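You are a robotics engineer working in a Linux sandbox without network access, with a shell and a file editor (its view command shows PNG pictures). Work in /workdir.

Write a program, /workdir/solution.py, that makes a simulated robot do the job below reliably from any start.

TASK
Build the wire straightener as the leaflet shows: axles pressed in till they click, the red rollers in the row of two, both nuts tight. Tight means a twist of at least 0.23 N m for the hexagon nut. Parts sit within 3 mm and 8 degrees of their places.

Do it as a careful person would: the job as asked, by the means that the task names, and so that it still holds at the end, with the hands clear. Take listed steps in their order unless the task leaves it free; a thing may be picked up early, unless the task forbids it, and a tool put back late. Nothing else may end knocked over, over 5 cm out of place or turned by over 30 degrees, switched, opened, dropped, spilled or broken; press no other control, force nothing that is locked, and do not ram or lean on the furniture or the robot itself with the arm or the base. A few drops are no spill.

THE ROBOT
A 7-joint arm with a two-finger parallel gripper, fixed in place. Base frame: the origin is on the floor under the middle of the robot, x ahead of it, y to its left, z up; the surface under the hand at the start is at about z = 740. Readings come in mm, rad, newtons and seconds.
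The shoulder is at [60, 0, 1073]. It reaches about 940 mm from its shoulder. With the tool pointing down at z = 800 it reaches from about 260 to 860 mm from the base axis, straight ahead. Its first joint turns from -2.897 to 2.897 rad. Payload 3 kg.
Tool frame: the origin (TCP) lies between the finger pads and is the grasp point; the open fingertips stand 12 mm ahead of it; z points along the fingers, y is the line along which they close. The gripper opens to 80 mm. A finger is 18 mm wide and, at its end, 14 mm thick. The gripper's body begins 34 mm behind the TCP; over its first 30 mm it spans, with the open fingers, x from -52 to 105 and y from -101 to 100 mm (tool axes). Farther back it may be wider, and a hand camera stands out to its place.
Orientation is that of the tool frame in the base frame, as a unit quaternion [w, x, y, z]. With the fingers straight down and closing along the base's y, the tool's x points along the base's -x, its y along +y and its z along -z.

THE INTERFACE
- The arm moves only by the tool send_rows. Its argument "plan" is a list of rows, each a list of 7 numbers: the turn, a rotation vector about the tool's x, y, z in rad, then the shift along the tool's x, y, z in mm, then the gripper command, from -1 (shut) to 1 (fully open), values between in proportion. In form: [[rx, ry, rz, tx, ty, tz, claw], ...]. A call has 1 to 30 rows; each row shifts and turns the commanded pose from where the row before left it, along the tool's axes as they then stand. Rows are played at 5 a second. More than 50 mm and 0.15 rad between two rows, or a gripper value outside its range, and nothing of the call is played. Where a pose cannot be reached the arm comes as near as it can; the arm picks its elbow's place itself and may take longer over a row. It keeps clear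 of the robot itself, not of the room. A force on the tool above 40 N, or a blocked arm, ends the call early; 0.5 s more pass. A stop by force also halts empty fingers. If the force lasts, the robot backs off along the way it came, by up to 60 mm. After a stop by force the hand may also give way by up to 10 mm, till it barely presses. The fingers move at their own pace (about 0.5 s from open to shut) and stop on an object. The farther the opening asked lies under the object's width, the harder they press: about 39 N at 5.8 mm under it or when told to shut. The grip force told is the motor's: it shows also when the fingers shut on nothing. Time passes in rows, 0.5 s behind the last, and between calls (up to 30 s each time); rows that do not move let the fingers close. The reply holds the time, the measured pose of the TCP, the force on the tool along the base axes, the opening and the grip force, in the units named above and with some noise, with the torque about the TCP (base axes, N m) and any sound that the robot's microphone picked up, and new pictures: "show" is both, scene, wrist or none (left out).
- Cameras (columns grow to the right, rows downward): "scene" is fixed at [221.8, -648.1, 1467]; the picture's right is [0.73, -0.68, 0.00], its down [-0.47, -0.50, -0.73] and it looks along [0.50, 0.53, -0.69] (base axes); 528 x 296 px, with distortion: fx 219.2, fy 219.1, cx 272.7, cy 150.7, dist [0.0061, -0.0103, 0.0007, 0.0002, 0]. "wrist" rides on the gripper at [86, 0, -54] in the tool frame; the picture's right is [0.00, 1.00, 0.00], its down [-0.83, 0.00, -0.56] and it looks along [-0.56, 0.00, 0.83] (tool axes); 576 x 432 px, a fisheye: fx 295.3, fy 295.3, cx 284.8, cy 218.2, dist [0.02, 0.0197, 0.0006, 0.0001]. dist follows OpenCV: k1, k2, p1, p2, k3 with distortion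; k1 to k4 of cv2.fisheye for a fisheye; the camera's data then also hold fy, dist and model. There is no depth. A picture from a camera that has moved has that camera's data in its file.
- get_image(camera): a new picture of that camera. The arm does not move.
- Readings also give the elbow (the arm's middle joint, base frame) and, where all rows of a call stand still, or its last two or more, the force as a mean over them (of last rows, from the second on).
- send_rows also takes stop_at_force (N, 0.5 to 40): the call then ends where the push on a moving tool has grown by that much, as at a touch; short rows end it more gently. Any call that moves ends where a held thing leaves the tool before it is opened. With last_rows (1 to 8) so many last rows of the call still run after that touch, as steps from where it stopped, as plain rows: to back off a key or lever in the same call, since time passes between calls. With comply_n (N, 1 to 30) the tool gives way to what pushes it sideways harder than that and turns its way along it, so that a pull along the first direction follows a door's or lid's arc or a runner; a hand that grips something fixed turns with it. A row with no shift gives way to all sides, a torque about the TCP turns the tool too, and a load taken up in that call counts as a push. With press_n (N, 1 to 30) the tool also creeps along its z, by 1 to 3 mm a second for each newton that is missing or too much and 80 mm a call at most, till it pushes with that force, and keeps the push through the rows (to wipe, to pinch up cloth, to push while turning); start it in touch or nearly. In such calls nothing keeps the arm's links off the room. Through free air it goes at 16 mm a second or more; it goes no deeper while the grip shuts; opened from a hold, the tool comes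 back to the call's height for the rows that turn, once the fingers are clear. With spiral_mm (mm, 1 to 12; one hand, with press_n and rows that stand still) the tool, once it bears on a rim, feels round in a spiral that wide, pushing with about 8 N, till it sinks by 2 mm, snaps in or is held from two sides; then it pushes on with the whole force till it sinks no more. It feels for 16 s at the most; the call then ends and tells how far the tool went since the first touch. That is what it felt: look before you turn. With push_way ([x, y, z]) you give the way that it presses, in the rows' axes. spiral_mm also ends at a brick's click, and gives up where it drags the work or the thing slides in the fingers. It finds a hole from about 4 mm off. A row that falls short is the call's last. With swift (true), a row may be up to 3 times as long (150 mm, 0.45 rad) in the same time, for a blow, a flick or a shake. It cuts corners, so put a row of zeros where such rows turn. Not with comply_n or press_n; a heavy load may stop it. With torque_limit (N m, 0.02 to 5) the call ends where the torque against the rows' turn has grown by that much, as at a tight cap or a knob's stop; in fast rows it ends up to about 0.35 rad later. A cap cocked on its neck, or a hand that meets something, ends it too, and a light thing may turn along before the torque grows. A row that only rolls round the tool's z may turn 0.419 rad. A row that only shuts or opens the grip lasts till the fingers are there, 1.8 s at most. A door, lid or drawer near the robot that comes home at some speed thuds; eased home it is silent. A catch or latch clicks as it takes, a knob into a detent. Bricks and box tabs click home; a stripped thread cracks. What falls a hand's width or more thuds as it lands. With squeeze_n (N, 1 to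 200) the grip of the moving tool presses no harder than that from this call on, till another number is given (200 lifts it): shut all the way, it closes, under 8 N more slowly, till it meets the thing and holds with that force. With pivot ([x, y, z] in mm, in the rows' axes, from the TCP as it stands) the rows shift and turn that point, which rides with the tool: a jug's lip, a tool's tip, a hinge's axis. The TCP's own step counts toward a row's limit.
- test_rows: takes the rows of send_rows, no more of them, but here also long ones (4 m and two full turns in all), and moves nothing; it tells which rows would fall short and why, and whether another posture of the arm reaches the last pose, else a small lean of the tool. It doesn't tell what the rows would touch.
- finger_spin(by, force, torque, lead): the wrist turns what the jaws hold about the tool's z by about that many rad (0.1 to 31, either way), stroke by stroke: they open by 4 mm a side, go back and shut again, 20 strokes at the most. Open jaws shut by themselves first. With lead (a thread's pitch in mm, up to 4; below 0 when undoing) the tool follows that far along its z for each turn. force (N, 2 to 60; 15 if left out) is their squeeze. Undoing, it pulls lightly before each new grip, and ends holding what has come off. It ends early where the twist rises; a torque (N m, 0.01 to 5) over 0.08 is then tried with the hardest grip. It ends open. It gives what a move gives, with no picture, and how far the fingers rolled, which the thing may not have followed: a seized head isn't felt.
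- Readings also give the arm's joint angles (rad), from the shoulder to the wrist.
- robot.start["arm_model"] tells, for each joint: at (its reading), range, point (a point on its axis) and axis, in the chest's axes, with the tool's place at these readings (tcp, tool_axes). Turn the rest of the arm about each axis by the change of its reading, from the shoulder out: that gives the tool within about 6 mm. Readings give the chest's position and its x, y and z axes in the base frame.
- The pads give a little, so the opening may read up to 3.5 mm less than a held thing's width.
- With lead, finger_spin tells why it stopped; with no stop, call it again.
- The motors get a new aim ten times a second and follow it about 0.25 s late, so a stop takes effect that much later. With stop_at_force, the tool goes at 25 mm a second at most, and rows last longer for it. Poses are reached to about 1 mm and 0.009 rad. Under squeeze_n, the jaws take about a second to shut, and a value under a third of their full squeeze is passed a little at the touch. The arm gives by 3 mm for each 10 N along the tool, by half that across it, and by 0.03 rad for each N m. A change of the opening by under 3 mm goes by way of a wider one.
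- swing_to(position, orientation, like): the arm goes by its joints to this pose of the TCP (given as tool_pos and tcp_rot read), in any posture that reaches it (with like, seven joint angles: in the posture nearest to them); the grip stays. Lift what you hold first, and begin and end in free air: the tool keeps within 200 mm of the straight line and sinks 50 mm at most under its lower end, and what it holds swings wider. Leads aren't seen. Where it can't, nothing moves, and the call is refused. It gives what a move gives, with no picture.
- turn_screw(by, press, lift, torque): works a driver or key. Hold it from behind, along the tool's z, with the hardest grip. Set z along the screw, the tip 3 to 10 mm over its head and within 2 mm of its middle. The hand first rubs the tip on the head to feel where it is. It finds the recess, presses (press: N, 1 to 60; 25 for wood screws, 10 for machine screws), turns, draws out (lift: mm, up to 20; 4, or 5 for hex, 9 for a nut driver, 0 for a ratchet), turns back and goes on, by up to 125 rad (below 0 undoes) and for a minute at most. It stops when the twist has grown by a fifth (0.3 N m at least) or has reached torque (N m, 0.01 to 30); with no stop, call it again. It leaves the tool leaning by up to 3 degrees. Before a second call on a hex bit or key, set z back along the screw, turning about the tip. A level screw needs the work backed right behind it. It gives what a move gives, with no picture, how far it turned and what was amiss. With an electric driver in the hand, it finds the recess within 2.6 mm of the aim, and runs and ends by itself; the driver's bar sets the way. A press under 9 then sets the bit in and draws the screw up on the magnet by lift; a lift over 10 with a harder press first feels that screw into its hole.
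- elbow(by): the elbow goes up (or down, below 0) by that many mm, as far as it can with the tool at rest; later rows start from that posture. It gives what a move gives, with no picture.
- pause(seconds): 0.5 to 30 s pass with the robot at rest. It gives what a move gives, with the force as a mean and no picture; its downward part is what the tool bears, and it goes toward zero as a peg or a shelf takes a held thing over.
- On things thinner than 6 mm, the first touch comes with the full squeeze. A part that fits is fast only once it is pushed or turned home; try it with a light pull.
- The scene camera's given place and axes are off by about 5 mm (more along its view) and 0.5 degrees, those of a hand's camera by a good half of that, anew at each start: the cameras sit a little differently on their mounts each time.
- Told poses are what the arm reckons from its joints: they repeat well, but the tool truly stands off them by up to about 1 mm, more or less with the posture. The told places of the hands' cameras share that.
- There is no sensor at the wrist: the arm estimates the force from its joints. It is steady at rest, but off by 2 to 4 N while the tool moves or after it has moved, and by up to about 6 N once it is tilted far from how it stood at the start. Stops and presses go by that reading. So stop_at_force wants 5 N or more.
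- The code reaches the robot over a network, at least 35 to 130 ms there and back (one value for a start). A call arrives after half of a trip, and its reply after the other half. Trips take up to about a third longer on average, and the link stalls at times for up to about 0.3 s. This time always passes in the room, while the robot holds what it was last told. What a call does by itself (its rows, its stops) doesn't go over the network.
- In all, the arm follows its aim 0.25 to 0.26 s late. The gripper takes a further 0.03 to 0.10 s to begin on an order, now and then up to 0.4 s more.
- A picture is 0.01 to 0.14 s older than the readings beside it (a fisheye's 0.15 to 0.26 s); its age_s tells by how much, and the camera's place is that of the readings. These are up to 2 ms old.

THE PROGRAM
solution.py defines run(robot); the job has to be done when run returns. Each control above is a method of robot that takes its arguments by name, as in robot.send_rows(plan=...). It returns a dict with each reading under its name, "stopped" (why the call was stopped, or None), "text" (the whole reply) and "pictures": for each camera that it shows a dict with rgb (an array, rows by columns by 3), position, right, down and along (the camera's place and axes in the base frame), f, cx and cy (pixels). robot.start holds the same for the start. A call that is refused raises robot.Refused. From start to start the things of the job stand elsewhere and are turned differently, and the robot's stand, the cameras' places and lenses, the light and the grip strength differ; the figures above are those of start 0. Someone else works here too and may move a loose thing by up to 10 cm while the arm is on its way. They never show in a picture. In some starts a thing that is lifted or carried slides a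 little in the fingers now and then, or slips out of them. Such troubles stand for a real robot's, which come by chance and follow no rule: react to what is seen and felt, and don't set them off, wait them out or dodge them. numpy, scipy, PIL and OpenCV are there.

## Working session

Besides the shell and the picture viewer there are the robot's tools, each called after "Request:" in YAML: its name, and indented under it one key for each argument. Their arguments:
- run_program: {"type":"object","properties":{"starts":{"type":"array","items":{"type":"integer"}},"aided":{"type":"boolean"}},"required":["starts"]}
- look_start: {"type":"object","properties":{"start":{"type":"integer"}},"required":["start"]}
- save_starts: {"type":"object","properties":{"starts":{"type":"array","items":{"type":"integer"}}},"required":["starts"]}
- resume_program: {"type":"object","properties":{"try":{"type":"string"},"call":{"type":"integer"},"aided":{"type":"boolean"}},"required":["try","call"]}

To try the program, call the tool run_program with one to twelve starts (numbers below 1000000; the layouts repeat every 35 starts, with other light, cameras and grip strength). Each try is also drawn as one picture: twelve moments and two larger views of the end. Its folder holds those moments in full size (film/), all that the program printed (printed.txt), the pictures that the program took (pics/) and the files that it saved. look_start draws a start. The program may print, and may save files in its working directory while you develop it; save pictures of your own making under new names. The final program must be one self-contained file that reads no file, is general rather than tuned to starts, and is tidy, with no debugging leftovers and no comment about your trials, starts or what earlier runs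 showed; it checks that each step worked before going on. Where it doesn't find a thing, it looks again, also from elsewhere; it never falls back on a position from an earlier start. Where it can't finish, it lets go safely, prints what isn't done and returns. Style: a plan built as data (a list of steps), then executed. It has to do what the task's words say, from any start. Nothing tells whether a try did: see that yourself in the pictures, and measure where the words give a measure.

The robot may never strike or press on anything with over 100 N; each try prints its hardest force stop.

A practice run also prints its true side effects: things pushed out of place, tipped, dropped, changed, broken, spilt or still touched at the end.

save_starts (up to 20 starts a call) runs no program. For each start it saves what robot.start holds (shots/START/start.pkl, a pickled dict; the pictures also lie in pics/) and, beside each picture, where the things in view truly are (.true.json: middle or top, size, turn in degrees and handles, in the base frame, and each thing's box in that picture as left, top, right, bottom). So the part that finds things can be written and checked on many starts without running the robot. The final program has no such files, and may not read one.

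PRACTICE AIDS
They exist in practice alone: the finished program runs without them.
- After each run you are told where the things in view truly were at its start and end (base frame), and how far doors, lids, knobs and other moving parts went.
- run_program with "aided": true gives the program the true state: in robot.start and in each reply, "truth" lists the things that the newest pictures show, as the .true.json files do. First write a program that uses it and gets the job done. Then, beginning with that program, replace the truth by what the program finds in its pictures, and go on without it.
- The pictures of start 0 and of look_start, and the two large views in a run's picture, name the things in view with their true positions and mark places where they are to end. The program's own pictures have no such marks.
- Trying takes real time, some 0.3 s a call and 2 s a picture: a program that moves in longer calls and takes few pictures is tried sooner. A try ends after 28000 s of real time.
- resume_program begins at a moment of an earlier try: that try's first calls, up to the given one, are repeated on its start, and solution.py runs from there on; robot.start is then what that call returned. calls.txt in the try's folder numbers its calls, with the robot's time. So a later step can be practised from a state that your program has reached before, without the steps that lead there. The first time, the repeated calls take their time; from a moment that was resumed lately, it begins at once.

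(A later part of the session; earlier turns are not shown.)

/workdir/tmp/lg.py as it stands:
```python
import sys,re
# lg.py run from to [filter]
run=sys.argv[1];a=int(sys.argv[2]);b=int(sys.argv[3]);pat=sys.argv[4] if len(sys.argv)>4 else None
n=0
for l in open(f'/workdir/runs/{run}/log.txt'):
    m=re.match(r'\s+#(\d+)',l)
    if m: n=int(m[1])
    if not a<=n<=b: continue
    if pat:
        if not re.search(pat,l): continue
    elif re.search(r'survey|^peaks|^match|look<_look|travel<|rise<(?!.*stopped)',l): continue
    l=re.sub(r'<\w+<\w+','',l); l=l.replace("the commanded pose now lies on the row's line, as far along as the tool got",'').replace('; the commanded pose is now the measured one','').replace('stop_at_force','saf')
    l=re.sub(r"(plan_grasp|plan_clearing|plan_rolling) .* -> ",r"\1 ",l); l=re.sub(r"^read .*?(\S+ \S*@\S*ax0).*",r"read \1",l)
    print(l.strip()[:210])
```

Request:
run_program:
  starts: [15,16,17,18,19,20,21,22,46]

```text
start 15: the program ran to its end; ended at 1309 s after 1193 calls; force stops 0; side effects: none; picture: runs/030_start15/film.png
truly, at the start (base frame, mm): straightener bed middle [359.0, 390.0, 800.0], turned -46.0 degrees; bronze liner middle [180.0, 566.0, 778.0], turned -159.0 degrees; silver grooved roller middle [726.0, 315.0, 776.0], turned -23.0 degrees; bronze liner middle [107.0, 458.0, 778.0], turned 155.0 degrees; silver grooved roller middle [617.0, 141.0, 776.0], turned -134.0 degrees; bronze liner middle [311.0, 720.0, 778.0], turned -57.0 degrees; silver grooved roller middle [542.0, 220.0, 776.0], turned 83.0 degrees; bronze liner middle [82.0, 524.0, 778.0], turned 10.0 degrees; red grooved roller middle [806.0, 238.0, 776.0], turned 78.0 degrees; bronze liner middle [155.0,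 829.0, 778.0], turned -175.0 degrees; red grooved roller middle [819.0, 115.0, 776.0], turned 23.0 degrees; black spacer tube middle [84.0, 600.0, 778.0], turned -96.0 degrees; black spacer tube middle [173.0, 487.0, 778.0], turned -150.0 degrees; top plate middle [295.0, 256.0, 754.0], turned -52.0 degrees; roller axle middle [153.0, 744.0, 794.0], turned -47.0 degrees; roller axle middle [182.0, 714.0, 794.0], turned -47.0 degrees
truly, at the end (base frame, mm): straightener bed middle [359.0, 390.0, 800.0], turned -46.0 degrees; silver grooved roller middle [435.0, 353.0, 797.0], turned -114.0 degrees; silver grooved roller middle [324.0, 467.0, 797.0], turned -29.0 degrees; silver grooved roller middle [379.0, 411.0, 797.0], turned 23.0 degrees; red grooved roller middle [365.0, 340.0, 797.0], turned 3.0 degrees; red grooved roller middle [310.0, 397.0, 797.0], turned 143.0 degrees; top plate middle [358.0, 390.0, 849.0], turned -46.0 degrees; roller axle middle [324.0, 467.0, 795.0], turned -136.0 degrees; roller axle middle [380.0, 410.0, 795.0], turned -76.0 degrees; roller axle middle [435.0, 353.0, 795.0], turned -77.0 degrees; roller axle middle [310.0, 398.0, 795.0], turned -91.0 degrees; roller axle middle [366.0, 341.0, 795.0], turned -92.0 degrees; hexagon nut middle [-57.0, 590.0, 744.0], turned 0.0 degrees; hexagon nut middle [704.0, 160.0, 744.0], turned -91.0 degrees; bench spanner middle [569.0, 57.0, 757.0], turned -53.0 degrees; spanner rest middle [569.0, 57.0, 747.0], turned -53.0 degrees
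# 500 Setback: the hand cannot bring the nut to its seat
# 587 Setback: the hand cannot bring the nut to its seat
# 650 Setback: the hand cannot bring the nut to its seat
# 713 Setback: the hand cannot bring the nut to its seat
# 800 Setback: the hand cannot bring the nut to its seat
# 887 Setback: the hand cannot bring the nut to its seat
# 950 Setback: the hand cannot bring the nut to its seat
# 1037 Setback: the hand cannot bring the nut to its seat
# 1100 Setback: the hand cannot bring the nut to its seat
# 1163 Setback: the hand cannot bring the nut to its seat
Not done: nut at [-128.    0.] on the bed
Not done: nut at [128.   0.] on the bed

start 16: the program ran to its end; ended at 1779 s after 975 calls; force stops 0; side effects: none; picture: runs/030_start16/film.png
truly, at the start (base frame, mm): straightener bed middle [403.0, 465.0, 800.0], turned -42.0 degrees; bronze liner middle [66.0, 490.0, 778.0], turned 173.0 degrees; silver grooved roller middle [738.0, 135.0, 776.0], turned -143.0 degrees; bronze liner middle [-18.0, 663.0, 778.0], turned -11.0 degrees; silver grooved roller middle [650.0, 220.0, 776.0], turned -51.0 degrees; bronze liner middle [154.0, 501.0, 778.0], turned 68.0 degrees; silver grooved roller middle [566.0, 155.0, 776.0], turned 92.0 degrees; bronze liner middle [173.0, 589.0, 778.0], turned -176.0 degrees; red grooved roller middle [584.0, 335.0, 776.0], turned -140.0 degrees; bronze liner middle [7.0, 752.0, 778.0], turned 28.0 degrees; red grooved roller middle [757.0, 269.0, 776.0], turned 64.0 degrees; black spacer tube middle [-8.0, 499.0, 778.0], turned -136.0 degrees; black spacer tube middle [208.0, 753.0, 778.0], turned 98.0 degrees; top plate middle [282.0, 331.0, 754.0], turned -32.0 degrees; roller axle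 middle [115.0, 750.0, 794.0], turned -43.0 degrees; roller axle middle [145.0, 722.0, 794.0], turned -43.0 degrees
truly, at the end (base frame, mm): straightener bed middle [403.0, 465.0, 800.0], turned -42.0 degrees; bronze liner middle [413.0, 417.0, 796.0], turned -169.0 degrees; silver grooved roller middle [362.0, 539.0, 797.0], turned -38.0 degrees; bronze liner middle [354.0, 469.0, 796.0], turned 34.0 degrees; silver grooved roller middle [421.0, 486.0, 797.0], turned -18.0 degrees; bronze liner middle [481.0, 433.0, 796.0], turned -38.0 degrees; silver grooved roller middle [631.0, -46.0, 766.0], turned 66.0 degrees; bronze liner middle [422.0, 486.0, 796.0], turned -116.0 degrees; red grooved roller middle [413.0, 417.0, 797.0], turned -154.0 degrees; bronze liner middle [362.0, 539.0, 796.0], turned -106.0 degrees; red grooved roller middle [354.0, 469.0, 797.0], turned 95.0 degrees; black spacer tube middle [498.0, 380.0, 796.0], turned -149.0 degrees; black spacer tube middle [307.0, 550.0, 796.0], turned 23.0 degrees; top plate middle [282.0, 331.0, 754.0], turned -32.0 degrees; roller axle middle [362.0, 540.0, 795.0], turned -132.0 degrees; roller axle middle [422.0, 486.0, 795.0], turned -88.0 degrees
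# 289 Setback: the red roller slipped out of the fingers
# 384 Setback: the red roller slipped out of the fingers
# 439 Setback: the fingers did not close on the red roller
# 495 Setback: the silver roller slipped out of the fingers
# 545 Setback: the hand met something on its way to the silver roller
# 572 Setback: the silver roller is not where it seemed to be
# 626 Setback: the silver roller slipped out of the fingers
# 654 Setback: the silver roller is not where it seemed to be
# 701 Setback: the silver roller is not where it seemed to be
# 728 Setback: the silver roller is not where it seemed to be
# 763 Setback: the fingers did not close on the silver roller
# 790 Setback: the silver roller is not where it seemed to be
# 817 Setback: the silver roller is not where it seemed to be
# 844 Setback: the silver roller is not where it seemed to be
# 871 Setback: the silver roller is not where it seemed to be
# 898 Setback: the silver roller is not where it seemed to be
# 925 Setback: the silver roller is not where it seemed to be
# 952 Setback: the silver roller is not where it seemed to be
Not done: silver roller at [80. 29.] on the bed
Not done: top plate at [0. 0.] on the bed
Not done: nut at [-128.    0.] on the bed
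Not done: nut at [128.   0.] on the bed

start 17: the program ran to its end; ended at 1355 s after 1020 calls; force stops 6, the hardest at 60 N; side effects: none; picture: runs/030_start17/film.png
truly, at the start (base frame, mm): straightener bed middle [459.0, 313.0, 800.0], turned -45.0 degrees; bronze liner middle [595.0, 333.0, 778.0], turned -166.0 degrees; silver grooved roller middle [679.0, 232.0, 776.0], turned -22.0 degrees; bronze liner middle [250.0, 218.0, 778.0], turned -6.0 degrees; silver grooved roller middle [804.0, 184.0, 776.0], turned 123.0 degrees; bronze liner middle [74.0, 494.0, 778.0], turned 38.0 degrees; silver grooved roller middle [754.0, 40.0, 776.0], turned 151.0 degrees; bronze liner middle [190.0, 477.0, 778.0], turned -144.0 degrees; red grooved roller middle [833.0, -5.0, 776.0], turned -166.0 degrees; bronze liner middle [286.0, 503.0, 778.0], turned 33.0 degrees; red grooved roller middle [634.0, 118.0, 776.0], turned -89.0 degrees; black spacer tube middle [182.0, 672.0, 778.0], turned -32.0 degrees; black spacer tube middle [244.0, 432.0, 778.0], turned 138.0 degrees; top plate middle [375.0, 219.0, 754.0], turned -45.0 degrees; roller axle middle [272.0, 637.0, 794.0], turned -45.0 degrees; roller axle middle [301.0, 607.0, 794.0], turned -45.0 degrees
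truly, at the end (base frame, mm): straightener bed middle [452.0, 306.0, 800.0], turned -40.0 degrees; silver grooved roller middle [532.0, 277.0, 797.0], turned -78.0 degrees; silver grooved roller middle [411.0, 379.0, 797.0], turned -127.0 degrees; silver grooved roller middle [472.0, 328.0, 797.0], turned -69.0 degrees; red grooved roller middle [403.0, 309.0, 797.0], turned -26.0 degrees; red grooved roller middle [464.0, 259.0, 797.0], turned -144.0 degrees; black spacer tube middle [550.0, 224.0, 796.0], turned 112.0 degrees; top plate middle [453.0, 306.0, 849.0], turned -40.0 degrees; roller axle middle [410.0, 380.0, 795.0], turned -129.0 degrees; roller axle middle [471.0, 328.0, 795.0], turned -99.0 degrees; roller axle middle [532.0, 277.0, 795.0], turned -69.0 degrees; roller axle middle [403.0, 310.0, 795.0], turned -84.0 degrees; roller axle middle [464.0, 258.0, 795.0], turned -70.0 degrees; hexagon nut middle [354.0, 388.0, 845.0], turned 46.0 degrees; axle holder middle [331.0, 577.0, 755.0], turned -45.0 degrees; straightener leaflet middle [699.0, 515.0, 873.0], turned -43.0 degrees
# 296 Setback: the spacer tube did not go home
# 571 Setback: a move was refused: the rows must be a list of 1 to 30 entries
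# 576 Setback: a move was refused: row 1 steps farther than a row can; nothing moved
# 645 Setback: no nut is to be seen within reach
# 714 Setback: no nut is to be seen within reach
# 745 Setback: no nut is to be seen within reach
# 824 Setback: no nut is to be seen within reach
# 907 Setback: no nut is to be seen within reach
# 936 Setback: no nut is to be seen within reach
# 967 Setback: no nut is to be seen within reach
# 998 Setback: no nut is to be seen within reach
Not done: nut at [-128.    0.] on the bed
Not done: nut at [128.   0.] on the bed

start 18: the program ran to its end; ended at 1077 s after 695 calls; force stops 2, the hardest at 40 N; side effects: none; picture: runs/030_start18/film.png
truly, at the start (base frame, mm): straightener bed middle [559.0, -81.0, 800.0], turned -93.0 degrees; bronze liner middle [675.0, -117.0, 778.0], turned -130.0 degrees; silver grooved roller middle [484.0, -534.0, 776.0], turned 53.0 degrees; bronze liner middle [394.0, 143.0, 778.0], turned -56.0 degrees; silver grooved roller middle [648.0, -524.0, 776.0], turned 152.0 degrees; bronze liner middle [716.0, 262.0, 778.0], turned -160.0 degrees; silver grooved roller middle [614.0, -285.0, 776.0], turned 27.0 degrees; bronze liner middle [346.0, -26.0, 778.0], turned -166.0 degrees; red grooved roller middle [726.0, -376.0, 776.0], turned 174.0 degrees; bronze liner middle [684.0, -39.0, 778.0], turned 104.0 degrees; red grooved roller middle [503.0, -316.0, 776.0], turned 142.0 degrees; black spacer tube middle [495.0, 124.0, 778.0], turned -74.0 degrees; black spacer tube middle [463.0, 224.0, 778.0], turned 96.0 degrees; top plate middle [430.0, -114.0, 754.0], turned -90.0 degrees; roller axle middle [626.0, 309.0, 794.0], turned -87.0 degrees; roller axle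 middle [629.0, 267.0, 794.0], turned -87.0 degrees
truly, at the end (base frame, mm): straightener bed middle [559.0, -81.0, 800.0], turned -93.0 degrees; silver grooved roller middle [591.0, -2.0, 797.0], turned 172.0 degrees; silver grooved roller middle [584.0, -162.0, 797.0], turned 123.0 degrees; silver grooved roller middle [588.0, -83.0, 797.0], turned 57.0 degrees; red grooved roller middle [528.0, -119.0, 797.0], turned 84.0 degrees; red grooved roller middle [531.0, -39.0, 797.0], turned 112.0 degrees; black spacer tube middle [565.0, 46.0, 796.0], turned 51.0 degrees; top plate middle [558.0, -81.0, 849.0], turned -93.0 degrees; roller axle middle [591.0, -2.0, 795.0], turned -177.0 degrees; roller axle middle [588.0, -82.0, 795.0], turned -162.0 degrees; roller axle middle [584.0, -162.0, 795.0], turned -117.0 degrees; roller axle middle [532.0, -40.0, 795.0], turned -132.0 degrees; roller axle middle [528.0, -120.0, 795.0], turned -117.0 degrees; hexagon nut middle [553.0, -209.0, 845.0], turned 86.0 degrees; hexagon nut middle [565.0, 47.0, 845.0], turned -61.0 degrees; bench spanner middle [383.0, -447.0, 757.0], turned -80.0 degrees
# 415 Setback: the fingers did not close on the nut
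# 561 Setback: the fingers did not close on the nut

start 19: the program ran to its end; ended at 1165 s after 711 calls; force stops 0; side effects: none; picture: runs/030_start19/film.png
truly, at the start (base frame, mm): straightener bed middle [546.0, -1.0, 800.0], turned -89.0 degrees; bronze liner middle [747.0, 306.0, 778.0], turned -132.0 degrees; silver grooved roller middle [648.0, -206.0, 776.0], turned -93.0 degrees; bronze liner middle [728.0, 400.0, 778.0], turned 26.0 degrees; silver grooved roller middle [657.0, -459.0, 776.0], turned -98.0 degrees; bronze liner middle [695.0, 158.0, 778.0], turned -67.0 degrees; silver grooved roller middle [558.0, -224.0, 776.0], turned 42.0 degrees; bronze liner middle [650.0, 466.0, 778.0], turned 29.0 degrees; red grooved roller middle [694.0, -287.0, 776.0], turned 139.0 degrees; bronze liner middle [408.0, 327.0, 778.0], turned -48.0 degrees; red grooved roller middle [533.0, -325.0, 776.0], turned 126.0 degrees; black spacer tube middle [488.0, 315.0, 778.0], turned 118.0 degrees; black spacer tube middle [559.0, 181.0, 778.0], turned 89.0 degrees; top plate middle [408.0, 42.0, 754.0], turned -89.0 degrees; roller axle middle [616.0, 392.0, 794.0], turned -88.0 degrees; roller axle middle [617.0, 350.0, 794.0], turned -88.0 degrees
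truly, at the end (base frame, mm): straightener bed middle [546.0, -1.0, 800.0], turned -89.0 degrees; silver grooved roller middle [574.0, 80.0, 797.0], turned -5.0 degrees; silver grooved roller middle [575.0, -1.0, 797.0], turned 22.0 degrees; silver grooved roller middle [577.0, -79.0, 797.0], turned -3.0 degrees; red grooved roller middle [517.0, 38.0, 797.0], turned -101.0 degrees; red grooved roller middle [517.0, -41.0, 797.0], turned 67.0 degrees; black spacer tube middle [549.0, -129.0, 796.0], turned 88.0 degrees; top plate middle [546.0, -1.0, 849.0], turned -89.0 degrees; roller axle middle [574.0, 80.0, 795.0], turned -178.0 degrees; roller axle middle [575.0, 0.0, 795.0], turned -147.0 degrees; roller axle middle [577.0, -80.0, 795.0], turned -118.0 degrees; roller axle middle [517.0, 39.0, 795.0], turned -133.0 degrees; roller axle middle [518.0, -41.0, 795.0], turned -118.0 degrees; hexagon nut middle [549.0, -129.0, 845.0], turned 104.0 degrees; hexagon nut middle [544.0, 127.0, 845.0], turned 134.0 degrees; bench spanner middle [374.0, -292.0, 757.0], turned -98.0 degrees

start 20: the program ran to its end; ended at 1159 s after 741 calls; force stops 1, the hardest at 40 N; side effects: none; picture: runs/030_start20/film.png
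truly, at the start (base frame, mm): straightener bed middle [373.0, 395.0, 800.0], turned -46.0 degrees; bronze liner middle [46.0, 671.0, 778.0], turned -47.0 degrees; silver grooved roller middle [570.0, 223.0, 776.0], turned -64.0 degrees; bronze liner middle [138.0, 807.0, 778.0], turned 172.0 degrees; silver grooved roller middle [677.0, 131.0, 776.0], turned 21.0 degrees; bronze liner middle [116.0, 522.0, 778.0], turned 28.0 degrees; silver grooved roller middle [763.0, 206.0, 776.0], turned 144.0 degrees; bronze liner middle [478.0, 476.0, 778.0], turned -5.0 degrees; red grooved roller middle [495.0, 174.0, 776.0], turned -141.0 degrees; bronze liner middle [290.0, 708.0, 778.0], turned 47.0 degrees; red grooved roller middle [715.0, 294.0, 776.0], turned 126.0 degrees; black spacer tube middle [296.0, 191.0, 778.0], turned 169.0 degrees; black spacer tube middle [152.0, 598.0, 778.0], turned 25.0 degrees; top plate middle [304.0, 290.0, 754.0], turned -45.0 degrees; roller axle middle [152.0, 691.0, 794.0], turned -44.0 degrees; roller axle middle [183.0, 661.0, 794.0], turned -44.0 degrees
truly, at the end (base frame, mm): straightener bed middle [372.0, 394.0, 800.0], turned -46.0 degrees; silver grooved roller middle [449.0, 358.0, 797.0], turned 45.0 degrees; silver grooved roller middle [392.0, 415.0, 797.0], turned -39.0 degrees; silver grooved roller middle [336.0, 471.0, 797.0], turned -110.0 degrees; red grooved roller middle [324.0, 402.0, 797.0], turned -21.0 degrees; red grooved roller middle [379.0, 346.0, 797.0], turned 22.0 degrees; black spacer tube middle [282.0, 486.0, 796.0], turned -20.0 degrees; top plate middle [372.0, 394.0, 849.0], turned -46.0 degrees; roller axle middle [336.0, 472.0, 795.0], turned -133.0 degrees; roller axle middle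 [392.0, 415.0, 795.0], turned -72.0 degrees; roller axle middle [449.0, 357.0, 795.0], turned -73.0 degrees; roller axle middle [379.0, 345.0, 795.0], turned -90.0 degrees; roller axle middle [323.0, 402.0, 795.0], turned -105.0 degrees; hexagon nut middle [282.0, 486.0, 845.0], turned 177.0 degrees; hexagon nut middle [461.0, 303.0, 845.0], turned 20.0 degrees; bench spanner middle [497.0, 49.0, 757.0], turned -49.0 degrees
# 393 Setback: the silver roller slipped out of the fingers
# 588 Setback: the nut slipped out of the fingers

start 21: the program ran to its end; ended at 1310 s after 809 calls; force stops 3, the hardest at 40 N; side effects: none; picture: runs/030_start21/film.png
truly, at the start (base frame, mm): straightener bed middle [407.0, 463.0, 800.0], turned -45.0 degrees; bronze liner middle [264.0, 658.0, 778.0], turned -4.0 degrees; silver grooved roller middle [614.0, 350.0, 776.0], turned -44.0 degrees; bronze liner middle [199.0, 563.0, 778.0], turned 20.0 degrees; silver grooved roller middle [695.0, 54.0, 776.0], turned 68.0 degrees; bronze liner middle [106.0, 818.0, 778.0], turned -166.0 degrees; silver grooved roller middle [538.0, 303.0, 776.0], turned -136.0 degrees; bronze liner middle [141.0, 734.0, 778.0], turned 160.0 degrees; red grooved roller middle [691.0, 320.0, 776.0], turned -122.0 degrees; bronze liner middle [209.0, 709.0, 778.0], turned 7.0 degrees; red grooved roller middle [484.0, 253.0, 776.0], turned -55.0 degrees; black spacer tube middle [254.0, 301.0, 778.0], turned 80.0 degrees; black spacer tube middle [413.0, 601.0, 778.0], turned -91.0 degrees; top plate middle [312.0, 371.0, 754.0], turned -42.0 degrees; roller axle middle [213.0, 810.0, 794.0], turned -47.0 degrees; roller axle middle [242.0, 780.0, 794.0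], turned -47.0 degrees
truly, at the end (base frame, mm): straightener bed middle [406.0, 463.0, 800.0], turned -45.0 degrees; silver grooved roller middle [370.0, 539.0, 797.0], turned 46.0 degrees; silver grooved roller middle [483.0, 427.0, 797.0], turned 119.0 degrees; red grooved roller middle [414.0, 415.0, 797.0], turned 177.0 degrees; red grooved roller middle [358.0, 471.0, 797.0], turned 51.0 degrees; black spacer tube middle [316.0, 554.0, 796.0], turned 107.0 degrees; top plate middle [406.0, 463.0, 849.0], turned -45.0 degrees; roller axle middle [358.0, 471.0, 795.0], turned -92.0 degrees; roller axle middle [370.0, 540.0, 795.0], turned -130.0 degrees; roller axle middle [484.0, 427.0, 795.0], turned -47.0 degrees; hexagon nut middle [316.0, 553.0, 845.0], turned 116.0 degrees; hexagon nut middle [497.0, 373.0, 845.0], turned -80.0 degrees; bench spanner middle [493.0, 115.0, 757.0], turned -33.0 degrees; spanner rest middle [493.0, 115.0, 747.0], turned -33.0 degrees
# 49 Setback: the axle slipped out of the fingers
# 286 Setback: the spacer tube slipped out of the fingers
# 534 Setback: the fingers did not close on the nut

start 22: the program ran to its end; ended at 1246 s after 797 calls; force stops 0; side effects: none; picture: runs/030_start22/film.png
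truly, at the start (base frame, mm): straightener bed middle [539.0, -177.0, 800.0], turned 90.0 degrees; bronze liner middle [321.0, 152.0, 778.0], turned 143.0 degrees; silver grooved roller middle [464.0, -518.0, 776.0], turned -84.0 degrees; bronze liner middle [436.0, 228.0, 778.0], turned -4.0 degrees; silver grooved roller middle [529.0, -431.0, 776.0], turned -71.0 degrees; bronze liner middle [451.0, 110.0, 778.0], turned -97.0 degrees; silver grooved roller middle [494.0, -623.0, 776.0], turned -62.0 degrees; bronze liner middle [404.0, 29.0, 778.0], turned 144.0 degrees; red grooved roller middle [673.0, -433.0, 776.0], turned 23.0 degrees; bronze liner middle [639.0, 154.0, 778.0], turned -46.0 degrees; red grooved roller middle [679.0, -582.0, 776.0], turned 90.0 degrees; black spacer tube middle [477.0, 278.0, 778.0], turned -99.0 degrees; black spacer tube middle [560.0, 9.0, 778.0], turned 25.0 degrees; top plate middle [400.0, -182.0, 754.0], turned -82.0 degrees; roller axle middle [542.0, 262.0, 794.0], turned -85.0 degrees; roller axle middle [546.0, 220.0, 794.0], turned -85.0 degrees
truly, at the end (base frame, mm): straightener bed middle [539.0, -176.0, 800.0], turned 90.0 degrees; silver grooved roller middle [510.0, -96.0, 797.0], turned -115.0 degrees; silver grooved roller middle [510.0, -256.0, 797.0], turned -131.0 degrees; silver grooved roller middle [510.0, -176.0, 797.0], turned -91.0 degrees; red grooved roller middle [568.0, -216.0, 797.0], turned -50.0 degrees; black spacer tube middle [539.0, -305.0, 796.0], turned -174.0 degrees; top plate middle [539.0, -176.0, 849.0], turned 90.0 degrees; roller axle middle [510.0, -256.0, 795.0], turned -175.0 degrees; roller axle middle [510.0, -176.0, 795.0], turned -175.0 degrees; roller axle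 middle [510.0, -96.0, 795.0], turned 125.0 degrees; roller axle middle [568.0, -217.0, 795.0], turned -130.0 degrees; hexagon nut middle [539.0, -304.0, 845.0], turned -96.0 degrees; hexagon nut middle [539.0, -48.0, 845.0], turned 56.0 degrees; straightener leaflet middle [760.0, -149.0, 873.0], turned -83.0 degrees; axle holder middle [549.0, 178.0, 755.0], turned -85.0 degrees
# 87 Setback: the axle slipped out of the fingers
# 270 Setback: the bronze liner slipped out of the fingers
# 387 Setback: the fingers did not close on the red roller

start 46: the program ran to its end; ended at 1462 s after 880 calls; force stops 1, the hardest at 40 N; side effects: none; picture: runs/030_start46/film.png
truly, at the start (base frame, mm): straightener bed middle [485.0, 303.0, 800.0], turned -46.0 degrees; bronze liner middle [544.0, 416.0, 778.0], turned -33.0 degrees; silver grooved roller middle [697.0, 218.0, 776.0], turned 96.0 degrees; bronze liner middle [194.0, 746.0, 778.0], turned 12.0 degrees; silver grooved roller middle [858.0, 45.0, 776.0], turned -73.0 degrees; bronze liner middle [289.0, 483.0, 778.0], turned 124.0 degrees; silver grooved roller middle [616.0, 114.0, 776.0], turned -155.0 degrees; bronze liner middle [222.0, 438.0, 778.0], turned 164.0 degrees; red grooved roller middle [746.0, 127.0, 776.0], turned 35.0 degrees; bronze liner middle [345.0, 674.0, 778.0], turned -124.0 degrees; red grooved roller middle [709.0, -10.0, 776.0], turned 51.0 degrees; black spacer tube middle [375.0, 632.0, 778.0], turned -141.0 degrees; black spacer tube middle [272.0, 390.0, 778.0], turned -162.0 degrees; top plate middle [376.0, 212.0, 754.0], turned -44.0 degrees; roller axle middle [239.0, 645.0, 794.0], turned -45.0 degrees; roller axle middle [268.0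, 615.0, 794.0], turned -45.0 degrees
truly, at the end (base frame, mm): straightener bed middle [485.0, 304.0, 800.0], turned -46.0 degrees; silver grooved roller middle [452.0, 381.0, 797.0], turned -174.0 degrees; silver grooved roller middle [561.0, 266.0, 797.0], turned -103.0 degrees; silver grooved roller middle [506.0, 324.0, 797.0], turned 175.0 degrees; red grooved roller middle [437.0, 313.0, 797.0], turned 170.0 degrees; red grooved roller middle [492.0, 254.0, 797.0], turned -70.0 degrees; black spacer tube middle [574.0, 211.0, 796.0], turned -141.0 degrees; black spacer tube middle [397.0, 397.0, 796.0], turned 138.0 degrees; top plate middle [485.0, 304.0, 849.0], turned -46.0 degrees; roller axle middle [451.0, 382.0, 795.0], turned -134.0 degrees; roller axle middle [506.0, 324.0, 795.0], turned -119.0 degrees; roller axle middle [561.0, 266.0, 795.0], turned -74.0 degrees; roller axle middle [436.0, 313.0, 795.0], turned -89.0 degrees; roller axle middle [492.0, 255.0, 795.0], turned -74.0 degrees; hexagon nut middle [397.0, 396.0, 845.0], turned -68.0 degrees; hexagon nut middle [573.0, 211.0, 845.0], turned -106.0 degrees
# 207 Setback: the bronze liner slipped out of the fingers
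# 331 Setback: the fingers did not close on the red roller
# 388 Setback: the red roller slipped out of the fingers
# 646 Setback: no nut is to be seen within reach
# 668 Setback: no nut is to be seen within reach
# 707 Setback: no nut is to be seen within reach
```

```bash
cd /workdir; cp -r src old/src_030; python3 tmp/lg.py 030_start15 470 590 | cut -c1-230 | head -70
```

```text
#471 t703.6 grip n1  p[704.7, 164.5, 897.4] F[-0.9, -0.3, -0.1] Mz0.11 o34.9 g0.1
#474 t708.5 approach n8  p[704.9, 163.4, 773.0] F[-0.9, -1.0, 0.8] Mz-0.06 o34.9 g0.1
#475 t710.1 pick n3 {'saf': 9} p[705.2, 163.3, 752.2] F[-0.5, -0.7, 0.7] Mz-0.03 o35.0 g0.2
#476 t711.1 grip n1  p[705.1, 163.1, 752.2] F[-1.1, -1.1, 0.0] Mz-0.01 o16.5 g23.9
pick [ nut@(704.5,163.0,-18.8) [7.10 Pose([704.0, 163.6, 752.8],-0.04,0.00) 35.00 Hold(nut,[0.0, 0.0, 12.8],-0.000)]] -> True Hold(nut,[0.51, 0.0, 12.2],-0.000)
#477 test would fall short: row 5, 6 (row 5: joint 1 at its end (1 is at the shoulder); short by 63.0 mm and 0.035 rad;
#478 test would fall short: row 5, 6 (row 5: joint 1 at its end (1 is at the shoulder); short by 63.0 mm and 0.07 rad; a
#479 test would fall short: row 5, 6 (row 5: joint 1 at its end (1 is at the shoulder); short by 63.0 mm and 0.0 rad; an
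#480 test would fall short: row 5, 6 (row 5: joint 1 at its end (1 is at the shoulder); short by 63.0 mm and 0.105 rad;
#481 test would fall short: row 5, 6 (row 5: joint 1 at its end (1 is at the shoulder); short by 63.0 mm and 0.035 rad;
#482 test would fall short: row 5, 6 (row 5: joint 1 at its end (1 is at the shoulder); short by 64.0 mm and 0.14 rad; a
#483 test would fall short: row 5, 6 (row 5: joint 1 at its end (1 is at the shoulder); short by 62.0 mm and 0.052 rad;
#484 test would fall short: row 5, 6 (row 5: joint 1 at its end (1 is at the shoulder); short by 64.0 mm and 0.157 rad;
#485 test would fall short: row 5, 6 (row 5: joint 1 at its end (1 is at the shoulder); short by 62.0 mm and 0.087 rad;
#486 test would fall short: row 5, 6 (row 5: joint 1 at its end (1 is at the shoulder); short by 63.0 mm and 0.192 rad;
#487 test would fall short: row 5, 6 (row 5: joint 1 at its end (1 is at the shoulder); short by 61.0 mm and 0.122 rad;
#488 test would fall short: row 5, 6 (row 5: joint 1 at its end (1 is at the shoulder); short by 63.0 mm and 0.227 rad;
#489 test would fall short: row 5, 6 (row 5: joint 1, 7 at its end (1 is at the shoulder); short by 91.0 mm and 0.209 ra
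#490 test would fall short: row 5, 6 (row 5: joint 1 at its end (1 is at the shoulder); short by 63.0 mm and 0.262 rad;
#491 test would fall short: row 6, 7 (row 6: joint 1 at its end (1 is at the shoulder); short by 65.0 mm and 0.297 rad;
#492 test would fall short: row 6, 7 (row 6: joint 1 at its end (1 is at the shoulder); short by 65.0 mm and 0.332 rad;
#493 test would fall short: row 7, 8 (row 7: joint 1 at its end (1 is at the shoulder); short by 67.0 mm and 0.384 rad;
#494 test would fall short: row 7, 8, 9 (row 7: joint 1 at its end (1 is at the shoulder); short by 3.0 mm and 0.017 rad
#495 test would fall short: row 8, 9 (row 8: joint 1 at its end (1 is at the shoulder); short by 67.0 mm and 0.454 rad;
#496 test would fall short: row 4, 5, 6 (row 4: joint 1, 7 at its end (1 is at the shoulder); short by 25.0 mm and 0.07
#497 test would fall short: row 8, 9, 10 (row 8: joint 1 at its end (1 is at the shoulder); short by 9.0 mm and 0.07 rad
#498 test would fall short: row 4, 5, 6 (row 4: joint 1, 7 at its end (1 is at the shoulder); short by 60.0 mm and 0.192
#499 test would fall short: row 8, 9, 10 (row 8: joint 1 at its end (1 is at the shoulder); short by 9.0 mm and 0.052 ra
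#500 test would fall short: row 4, 5, 6 (row 4: joint 1, 7 at its end (1 is at the shoulder); short by 91.0 mm and 0.332
SETBACK the hand cannot bring the nut to its seat
plan_parking [] -> [[702.94, 158.97] Pose([703.5, 159.0, 752.2],-0.00,-0.00)]
#504 t717.8 look n1  p[703.6, 159.1, 893.3] F[-1.2, -0.9, -0.5] Mz-0.11 o16.5 g24.1
#505 t719.8 set_down n7  p[703.7, 159.9, 766.8] F[-1.4, -0.6, -0.4] Mz0.0 o16.5 g24.0
#506 t721.9 set_down n7 {'saf': 6} p[703.6, 159.5, 752.3] F[-1.9, -0.6, 0.6] Mz-0.17 o16.5 g24.8 stopped in row 7: the force on the tool changed by as much as was asked;
#507 t722.9 grip n1  p[703.6, 159.5, 752.3] F[-1.0, -0.3, -0.2] Mz-0.17 o32.5 g0.1
park [] -> None
fit_bed [[V511 V513 V515 V517 V519 V521 V523 V525 V527 V529] (358.1,389.5,314.3) [] [5 3 2]] -> [(359.2,388.1,314.3) 0.86]
fit_standing [[V515 V517 V519] spanner@(567.9,56.0,125.3)z754] -> [spanner@(567.9,57.3,127.2)z754 0.78]
fit_standing [[V515 V517 V519] spanner@(567.9,48.0,125.3)] -> [spanner@(569.4,48.5,-50.8) 0.53]  cpu1.3
fit_standing [[V511 V513] nut@(-59.1,591.0,0.0)] -> [nut@(-59.7,590.7,37.1) 0.98]
fit_standing [[V517 V519 V521] nut@(702.9,159.0,0.0)] -> [nut@(702.8,159.4,-2.4) 0.99]
read [ [V511 V513 V515 V517 V519 V521 V523 V525 V527 V529]] -> None [spanner@(567.9,57.3,127.2)z754 nut@(702.8,159.4,-2.4) nut@(-59.7,590.7,37.1)](359.2,388.1,314.3) cpu8.1
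#530 test would fall short: row 1, 2, 3, 4, 5, 6, 7, 8 (row 1: joint 1 at its end (1 is at the shoulder); short by 128.0
#531 test would fall short: row 1, 2, 3, 4, 5, 6, 7, 8 (row 1: joint 1 at its end (1 is at the shoulder); short by 131.0
#532 test would fall short: row 1, 2, 3, 4, 5, 6, 7, 8 (row 1: joint 1 at its end (1 is at the shoulder); short by 120.0
#533 test would fall short: row 1, 2, 3, 4, 5, 6, 7, 8, 9, 10 (row 1: joint 1 at its end (1 is at the shoulder); short b
#534 test would fall short: row 1, 2, 3, 4, 5, 6, 7, 8, 9, 10, 11, 12 (row 1: joint 1 at its end (1 is at the shoulder);
#535 test would fall short: row 1, 2, 3, 4, 5, 6, 7, 8 (row 1: joint 1 at its end (1 is at the shoulder); short by 105.0
#536 test would fall short: row 1, 2, 3, 4, 5, 6, 7, 8 (row 1: joint 1 at its end (1 is at the shoulder); short by 129.0
#537 test would fall short: row 1, 2, 3, 4, 5, 6, 7, 8 (row 1: joint 1 at its end (1 is at the shoulder); short by 127.0
#538 test would fall short: row 1, 2, 3, 4, 5, 6, 7, 8 (row 1: joint 1 at its end (1 is at the shoulder); short by 131.0
#539 test would fall short: row 1, 2, 3, 4, 5, 6, 7, 8 (row 1: joint 1 at its end (1 is at the shoulder); short by 120.0
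#540 test would fall short: row 1, 2, 3, 4, 5, 6, 7, 8 (row 1: joint 1 at its end (1 is at the shoulder); short by 132.0
#541 test would fall short: row 1, 2, 3, 4, 5, 6, 7, 8 (row 1: joint 1 at its end (1 is at the shoulder); short by 118.0
#542 test would fall short: row 1, 2, 3, 4, 5, 6, 7, 8, 9 (row 1: joint 1 at its end (1 is at the shoulder); short by 11
#543 test would fall short: row 1, 2, 3, 4, 5, 6, 7, 8, 9, 10 (row 1: joint 1 at its end (1 is at the shoulder); short b
#544 test would fall short: row 1, 2, 3, 4, 5, 6, 7, 8, 9, 10, 11, 12 (row 1: joint 1 at its end (1 is at the shoulder);
#545 test would fall short: row 1, 2, 3, 4, 5, 6, 7, 8 (row 1: joint 1 at its end (1 is at the shoulder); short by 108.0
#546 test would fall short: row 1, 2, 3, 4, 5, 6, 7, 8, 9, 10, 11, 12, 13 (row 1: joint 1 at its end (1 is at the should
#547 test would fall short: row 1, 2, 3, 4, 5, 6, 7, 8 (row 1: joint 1 at its end (1 is at the shoulder); short by 131.0
#548 test would fall short: row 1, 2, 3, 4, 5, 6, 7, 8 (row 1: joint 1 at its end (1 is at the shoulder); short by 120.0
#549 test would fall short: row 1, 2, 3, 4, 5, 6, 7, 8 (row 1: joint 1 at its end (1 is at the shoulder); short by 134.0
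#550 test would fall short: row 1, 2, 3, 4, 5, 6, 7, 8 (row 1: joint 1 at its end (1 is at the shoulder); short by 128.0
#551 test would fall short: row 1, 2, 3, 4, 5, 6, 7, 8 (row 1: joint 1 at its end (1 is at the shoulder); short by 127.0
#552 test would fall short: row 1, 2, 3, 4, 5, 6, 7, 8 (row 1: joint 1 at its end (1 is at the shoulder); short by 108.0
#553 test would fall short: row 1, 2, 3, 4, 5, 6, 7, 8 (row 1: joint 1 at its end (1 is at the shoulder); short by 84.0
plan_grasp [nut@(702.8,159.4,-2.4) [7.09 Pose([702.8, 159.4, 752.8],-0.04,0.00) 35.00 Hold(nut,[0.0, 0.0, 12.8],-0.000)]]
#556 t760.9 look n1  p[705.0, 209.4, 929.7] F[-0.5, 0.9, -0.6] Mz0.0 o80.0 g0.0
#557 t761.9 inspect n2  p[702.6, 160.3, 900.8] F[-1.2, -0.1, 0.1] Mz-0.08 o80.0 g0.0
#558 t762.7 look n1  p[702.8, 159.9, 900.8] F[-0.9, -0.3, 0.2] Mz-0.12 o80.0 g0.1
```

```bash
cd /workdir && python3 tmp/lg.py 030_start17 262 330 | cut -c1-230 | head -70
```

```text
#263 t407.7 grip n1  p[243.2, 432.8, 897.8] F[0.6, -1.0, 0.5] Mz0.07 o42.2 g0.0
#264 t409.1 approach n4  p[243.1, 432.1, 840.9] F[-0.3, -1.2, 1.3] Mz0.19 o42.2 g0.1
#265 t410.9 pick n4 {'saf': 9} p[242.9, 432.0, 808.1] F[-1.5, 0.7, 0.7] Mz0.3 o42.2 g0.0
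#266 t412.3 grip n1  p[243.0, 431.9, 808.2] F[-1.9, 0.7, 0.5] Mz0.19 o23.2 g41.7
pick [ spacer tube@(243.0,432.2,0.0) [7.13 Pose([243.4, 432.9, 810.0],1.31,0.00) 42.00 Hold(spacer tube,[0.0, 0.0, 70.0],-0.000)]] -> True Hold(spacer tube,[-0.27, 0.0, 68.2],-0.000)
#270 t419.8 look n1  p[548.5, 221.6, 950.0] F[-0.8, 1.0, -0.9] Mz0.11 o23.2 g42.1
fit_held [V270 spacer tube@(548.8,221.4,-29.9)z882] -> [spacer tube@(546.6,222.4,-29.9)z884 0.74]
fit_bed [[V270] (458.2,312.0,314.8) [] [5 3 2]] -> [(459.3,312.0,314.7) 1.00]
#271 t420.9 line_up n1  p[551.8, 219.8, 947.2] F[-1.5, 2.6, 0.3] Mz0.14 o23.2 g42.0
#272 t421.7 line_up n1  p[552.0, 219.8, 929.4] F[-1.2, 1.1, -1.0] Mz0.11 o23.2 g42.4
line_up [ [spacer tube [128.0, 0.0]]] -> Pose([552.0, 219.7, 823.0],-0.52,0.04)
#273 t424.1 lower n22 {'saf': 8} p[550.8, 220.9, 891.7] F[-3.8, 3.0, -3.5] Mz0.15 o23.2 g41.6 stopped in row 9: the force on the tool changed by as much as was asked;
#274 t431.7 press n6 {'press_n': 8, 'spiral_mm': 5} p[549.2, 221.5, 826.1] F[-1.0, 1.1, 1.3] Mz0.29 o23.2 g41.6 the tool went since the first touch: [-1.8, 0.8, -65.1] ; stopped in row 6: it sank and bears agai
#275 t432.8 lower n2 {'saf': 8} p[549.1, 221.5, 826.1] F[0.7, 0.7, 1.8] Mz0.25 o23.2 g41.9 stopped in row 2: the force on the tool changed by as much as was asked;
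#276 t437.6 press n6 {'press_n': 8, 'spiral_mm': 5} p[548.1, 221.8, 826.3] F[-0.7, 1.5, 2.0] Mz0.33 o23.2 g42.4 the tool went since the first touch: [-0.9, 0.0, 0.0] ; stopped in row 6: it sank and bears again,
lower [ Pose([552.0, 219.7, 823.0],-0.52,0.04)] -> False
#280 t441.1 look n1  p[552.2, 220.0, 947.3] F[-1.8, 0.1, -0.2] Mz0.25 o23.2 g42.3
fit_held [V280 spacer tube@(549.5,221.3,-29.9)z882] -> [spacer tube@(549.8,221.3,-29.9)z882 0.64]
fit_bed [[V280] (459.3,312.0,314.7) [] [5 3 2]] -> [(459.1,311.9,314.7) 1.00]
#281 t442.0 line_up n1  p[551.6, 219.7, 947.1] F[-1.3, 0.4, 0.2] Mz0.32 o23.2 g41.4
#282 t442.8 line_up n1  p[551.8, 219.1, 930.3] F[-0.9, 0.2, -0.4] Mz0.24 o23.2 g41.7
line_up [ [spacer tube [128.0, 0.0]]] -> Pose([551.8, 219.5, 823.1],-0.52,0.04)
#283 t445.4 lower n22 {'saf': 8} p[550.2, 220.9, 885.8] F[-5.8, 2.5, 0.0] Mz0.01 o23.2 g41.9 stopped in row 11: the force on the tool changed by as much as was asked;
#284 t453.1 press n6 {'press_n': 8, 'spiral_mm': 5} p[549.1, 221.5, 826.1] F[-1.0, 1.7, 0.4] Mz0.23 o23.2 g42.4 the tool went since the first touch: [-1.3, 0.6, -58.7] ; stopped in row 6: it sank and bears agai
#285 t454.1 lower n2 {'saf': 8} p[549.0, 221.5, 826.1] F[-2.0, 1.8, 0.3] Mz0.16 o23.2 g41.8 stopped in row 2: the force on the tool changed by as much as was asked;
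#286 t458.1 press n6 {'press_n': 8, 'spiral_mm': 5} p[548.3, 221.4, 826.4] F[-0.3, 2.1, -0.6] Mz0.02 o23.2 g42.1 the tool went since the first touch: [-0.7, 0.0, 0.0] ; stopped in row 6: it sank and bears again
lower [ Pose([551.8, 219.5, 823.1],-0.52,0.04)] -> False
#290 t461.6 look n1  p[551.7, 219.9, 946.7] F[-1.2, 1.1, -0.8] Mz0.02 o23.2 g42.2
fit_held [V290 spacer tube@(549.1,221.2,-29.8)z882] -> [spacer tube@(549.3,221.2,-29.8)z882 0.71]
fit_bed [[V290] (459.1,311.9,314.7) [] [5 3 2]] -> [(459.3,311.9,314.7) 1.00]
#291 t462.5 line_up n1  p[552.1, 220.1, 947.6] F[-1.2, 1.3, -0.4] Mz-0.01 o23.2 g41.6
#292 t463.2 line_up n1  p[552.2, 219.7, 929.8] F[0.5, 1.5, -1.6] Mz0.22 o23.2 g42.0
line_up [ [spacer tube [128.0, 0.0]]] -> Pose([552.0, 219.5, 822.9],-0.52,0.05)
#293 t465.7 lower n22 {'saf': 8} p[550.6, 220.7, 891.4] F[-3.8, 3.2, -0.7] Mz0.13 o23.2 g42.0 stopped in row 10: the force on the tool changed by as much as was asked;
#294 t473.5 press n6 {'press_n': 8, 'spiral_mm': 5} p[549.1, 221.7, 826.3] F[-2.1, 1.9, 1.0] Mz0.16 o23.2 g42.0 the tool went since the first touch: [-1.6, 0.9, -64.1] ; stopped in row 6: it sank and bears agai
#295 t474.7 lower n2 {'saf': 8} p[549.1, 221.7, 826.4] F[-1.2, 1.1, -0.8] Mz0.15 o23.2 g41.9 stopped in row 2: the force on the tool changed by as much as was asked;
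#296 t484.8 press n6 {'press_n': 8, 'spiral_mm': 5} p[548.6, 221.3, 826.3] F[-0.2, 1.7, 0.4] Mz0.26 o23.2 g41.7 the tool went since the first touch: [-0.6, -0.4, 0.0] ; stopped in row 6: it sank and bears again
lower [ Pose([552.0, 219.5, 822.9],-0.52,0.05)] -> False
SETBACK the spacer tube did not go home
plan_parking [] -> [[211.43, 448.91] Pose([212.9, 451.5, 804.9],1.05,0.05)]
#300 t492.4 look n1  p[213.4, 450.9, 947.3] F[1.4, 1.9, -0.9] Mz0.17 o23.2 g42.0
fit_held [V300 spacer tube@(211.8,448.3,59.9)z882] -> [spacer tube@(211.7,448.3,59.9)z882 0.71]
#301 t494.4 set_down n7  p[213.0, 451.1, 820.9] F[-0.8, 0.7, -0.4] Mz0.18 o23.2 g41.9
#302 t496.2 set_down n7 {'saf': 6} p[212.2, 451.0, 808.2] F[-0.1, 0.4, 1.2] Mz0.09 o23.2 g41.8 stopped in row 6: the force on the tool changed by as much as was asked;
#303 t497.1 grip n1  p[212.2, 451.0, 808.2] F[0.2, 0.7, 0.7] Mz0.1 o40.3 g0.0
park [] -> None
fit_bed [[V307 V309 V311 V313 V315 V317 V319 V321 V323 V325] (459.3,311.9,314.7) [] [5 3 2]] -> [(458.8,312.0,314.8) 0.91]
fit_standing [[V313 V311 V309] spanner@(592.4,-10.1,146.6)z754] -> [spanner@(590.8,-9.0,147.3)z754 0.72]
fit_standing [[V313 V311 V309] spanner@(588.4,-10.1,146.6)] -> [spanner@(590.0,-8.4,145.3) 0.62]  cpu1.4
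fit_standing [[V315 V309 V313] nut@(611.4,188.9,0.0)] -> [nut@(611.1,187.9,4.8) 0.99]
fit_standing [[V315 V317 V309] nut@(631.4,282.9,0.0)] -> [nut@(631.0,282.3,46.9) 0.99]
read [ [V307 V309 V311 V313 V315 V317 V319 V321 V323 V325]] -> None [top plate@(376.4,217.9,135.3) red roller@(831.4,-5.1,0.0) red roller@(633.4,118.9,0.0) silver roller@(803.4,182.9,0.0) silver roller@(677.4,2
plan_grasp [spacer tube@(211.4,448.9,0.0) [6.76 Pose([211.4, 448.9, 810.0],1.31,0.00) 42.00 Hold(spacer tube,[0.0, 0.0, 70.0],-0.000)]]
#328 t538.4 look n1  p[260.2, 435.7, 929.8] F[-1.8, 1.1, 0.8] Mz0.21 o80.2 g0.0
#329 t539.6 inspect n2  p[212.2, 449.5, 899.1] F[-1.0, 2.0, -0.6] Mz0.16 o80.2 g0.0
#330 t541.1 look n1  p[211.7, 449.2, 899.5] F[-1.1, 2.5, -0.8] Mz0.12 o80.2 g0.0
fit_standing [[V330 V328] spacer tube@(211.4,448.9,0.0)] -> [spacer tube@(211.3,449.0,0.0) 0.86]
plan_grasp [spacer tube@(211.3,449.0,0.0) [6.76 Pose([211.3, 449.0, 810.0],1.31,0.00) 42.00 Hold(spacer tube,[0.0, 0.0, 70.0],-0.000)]]
```

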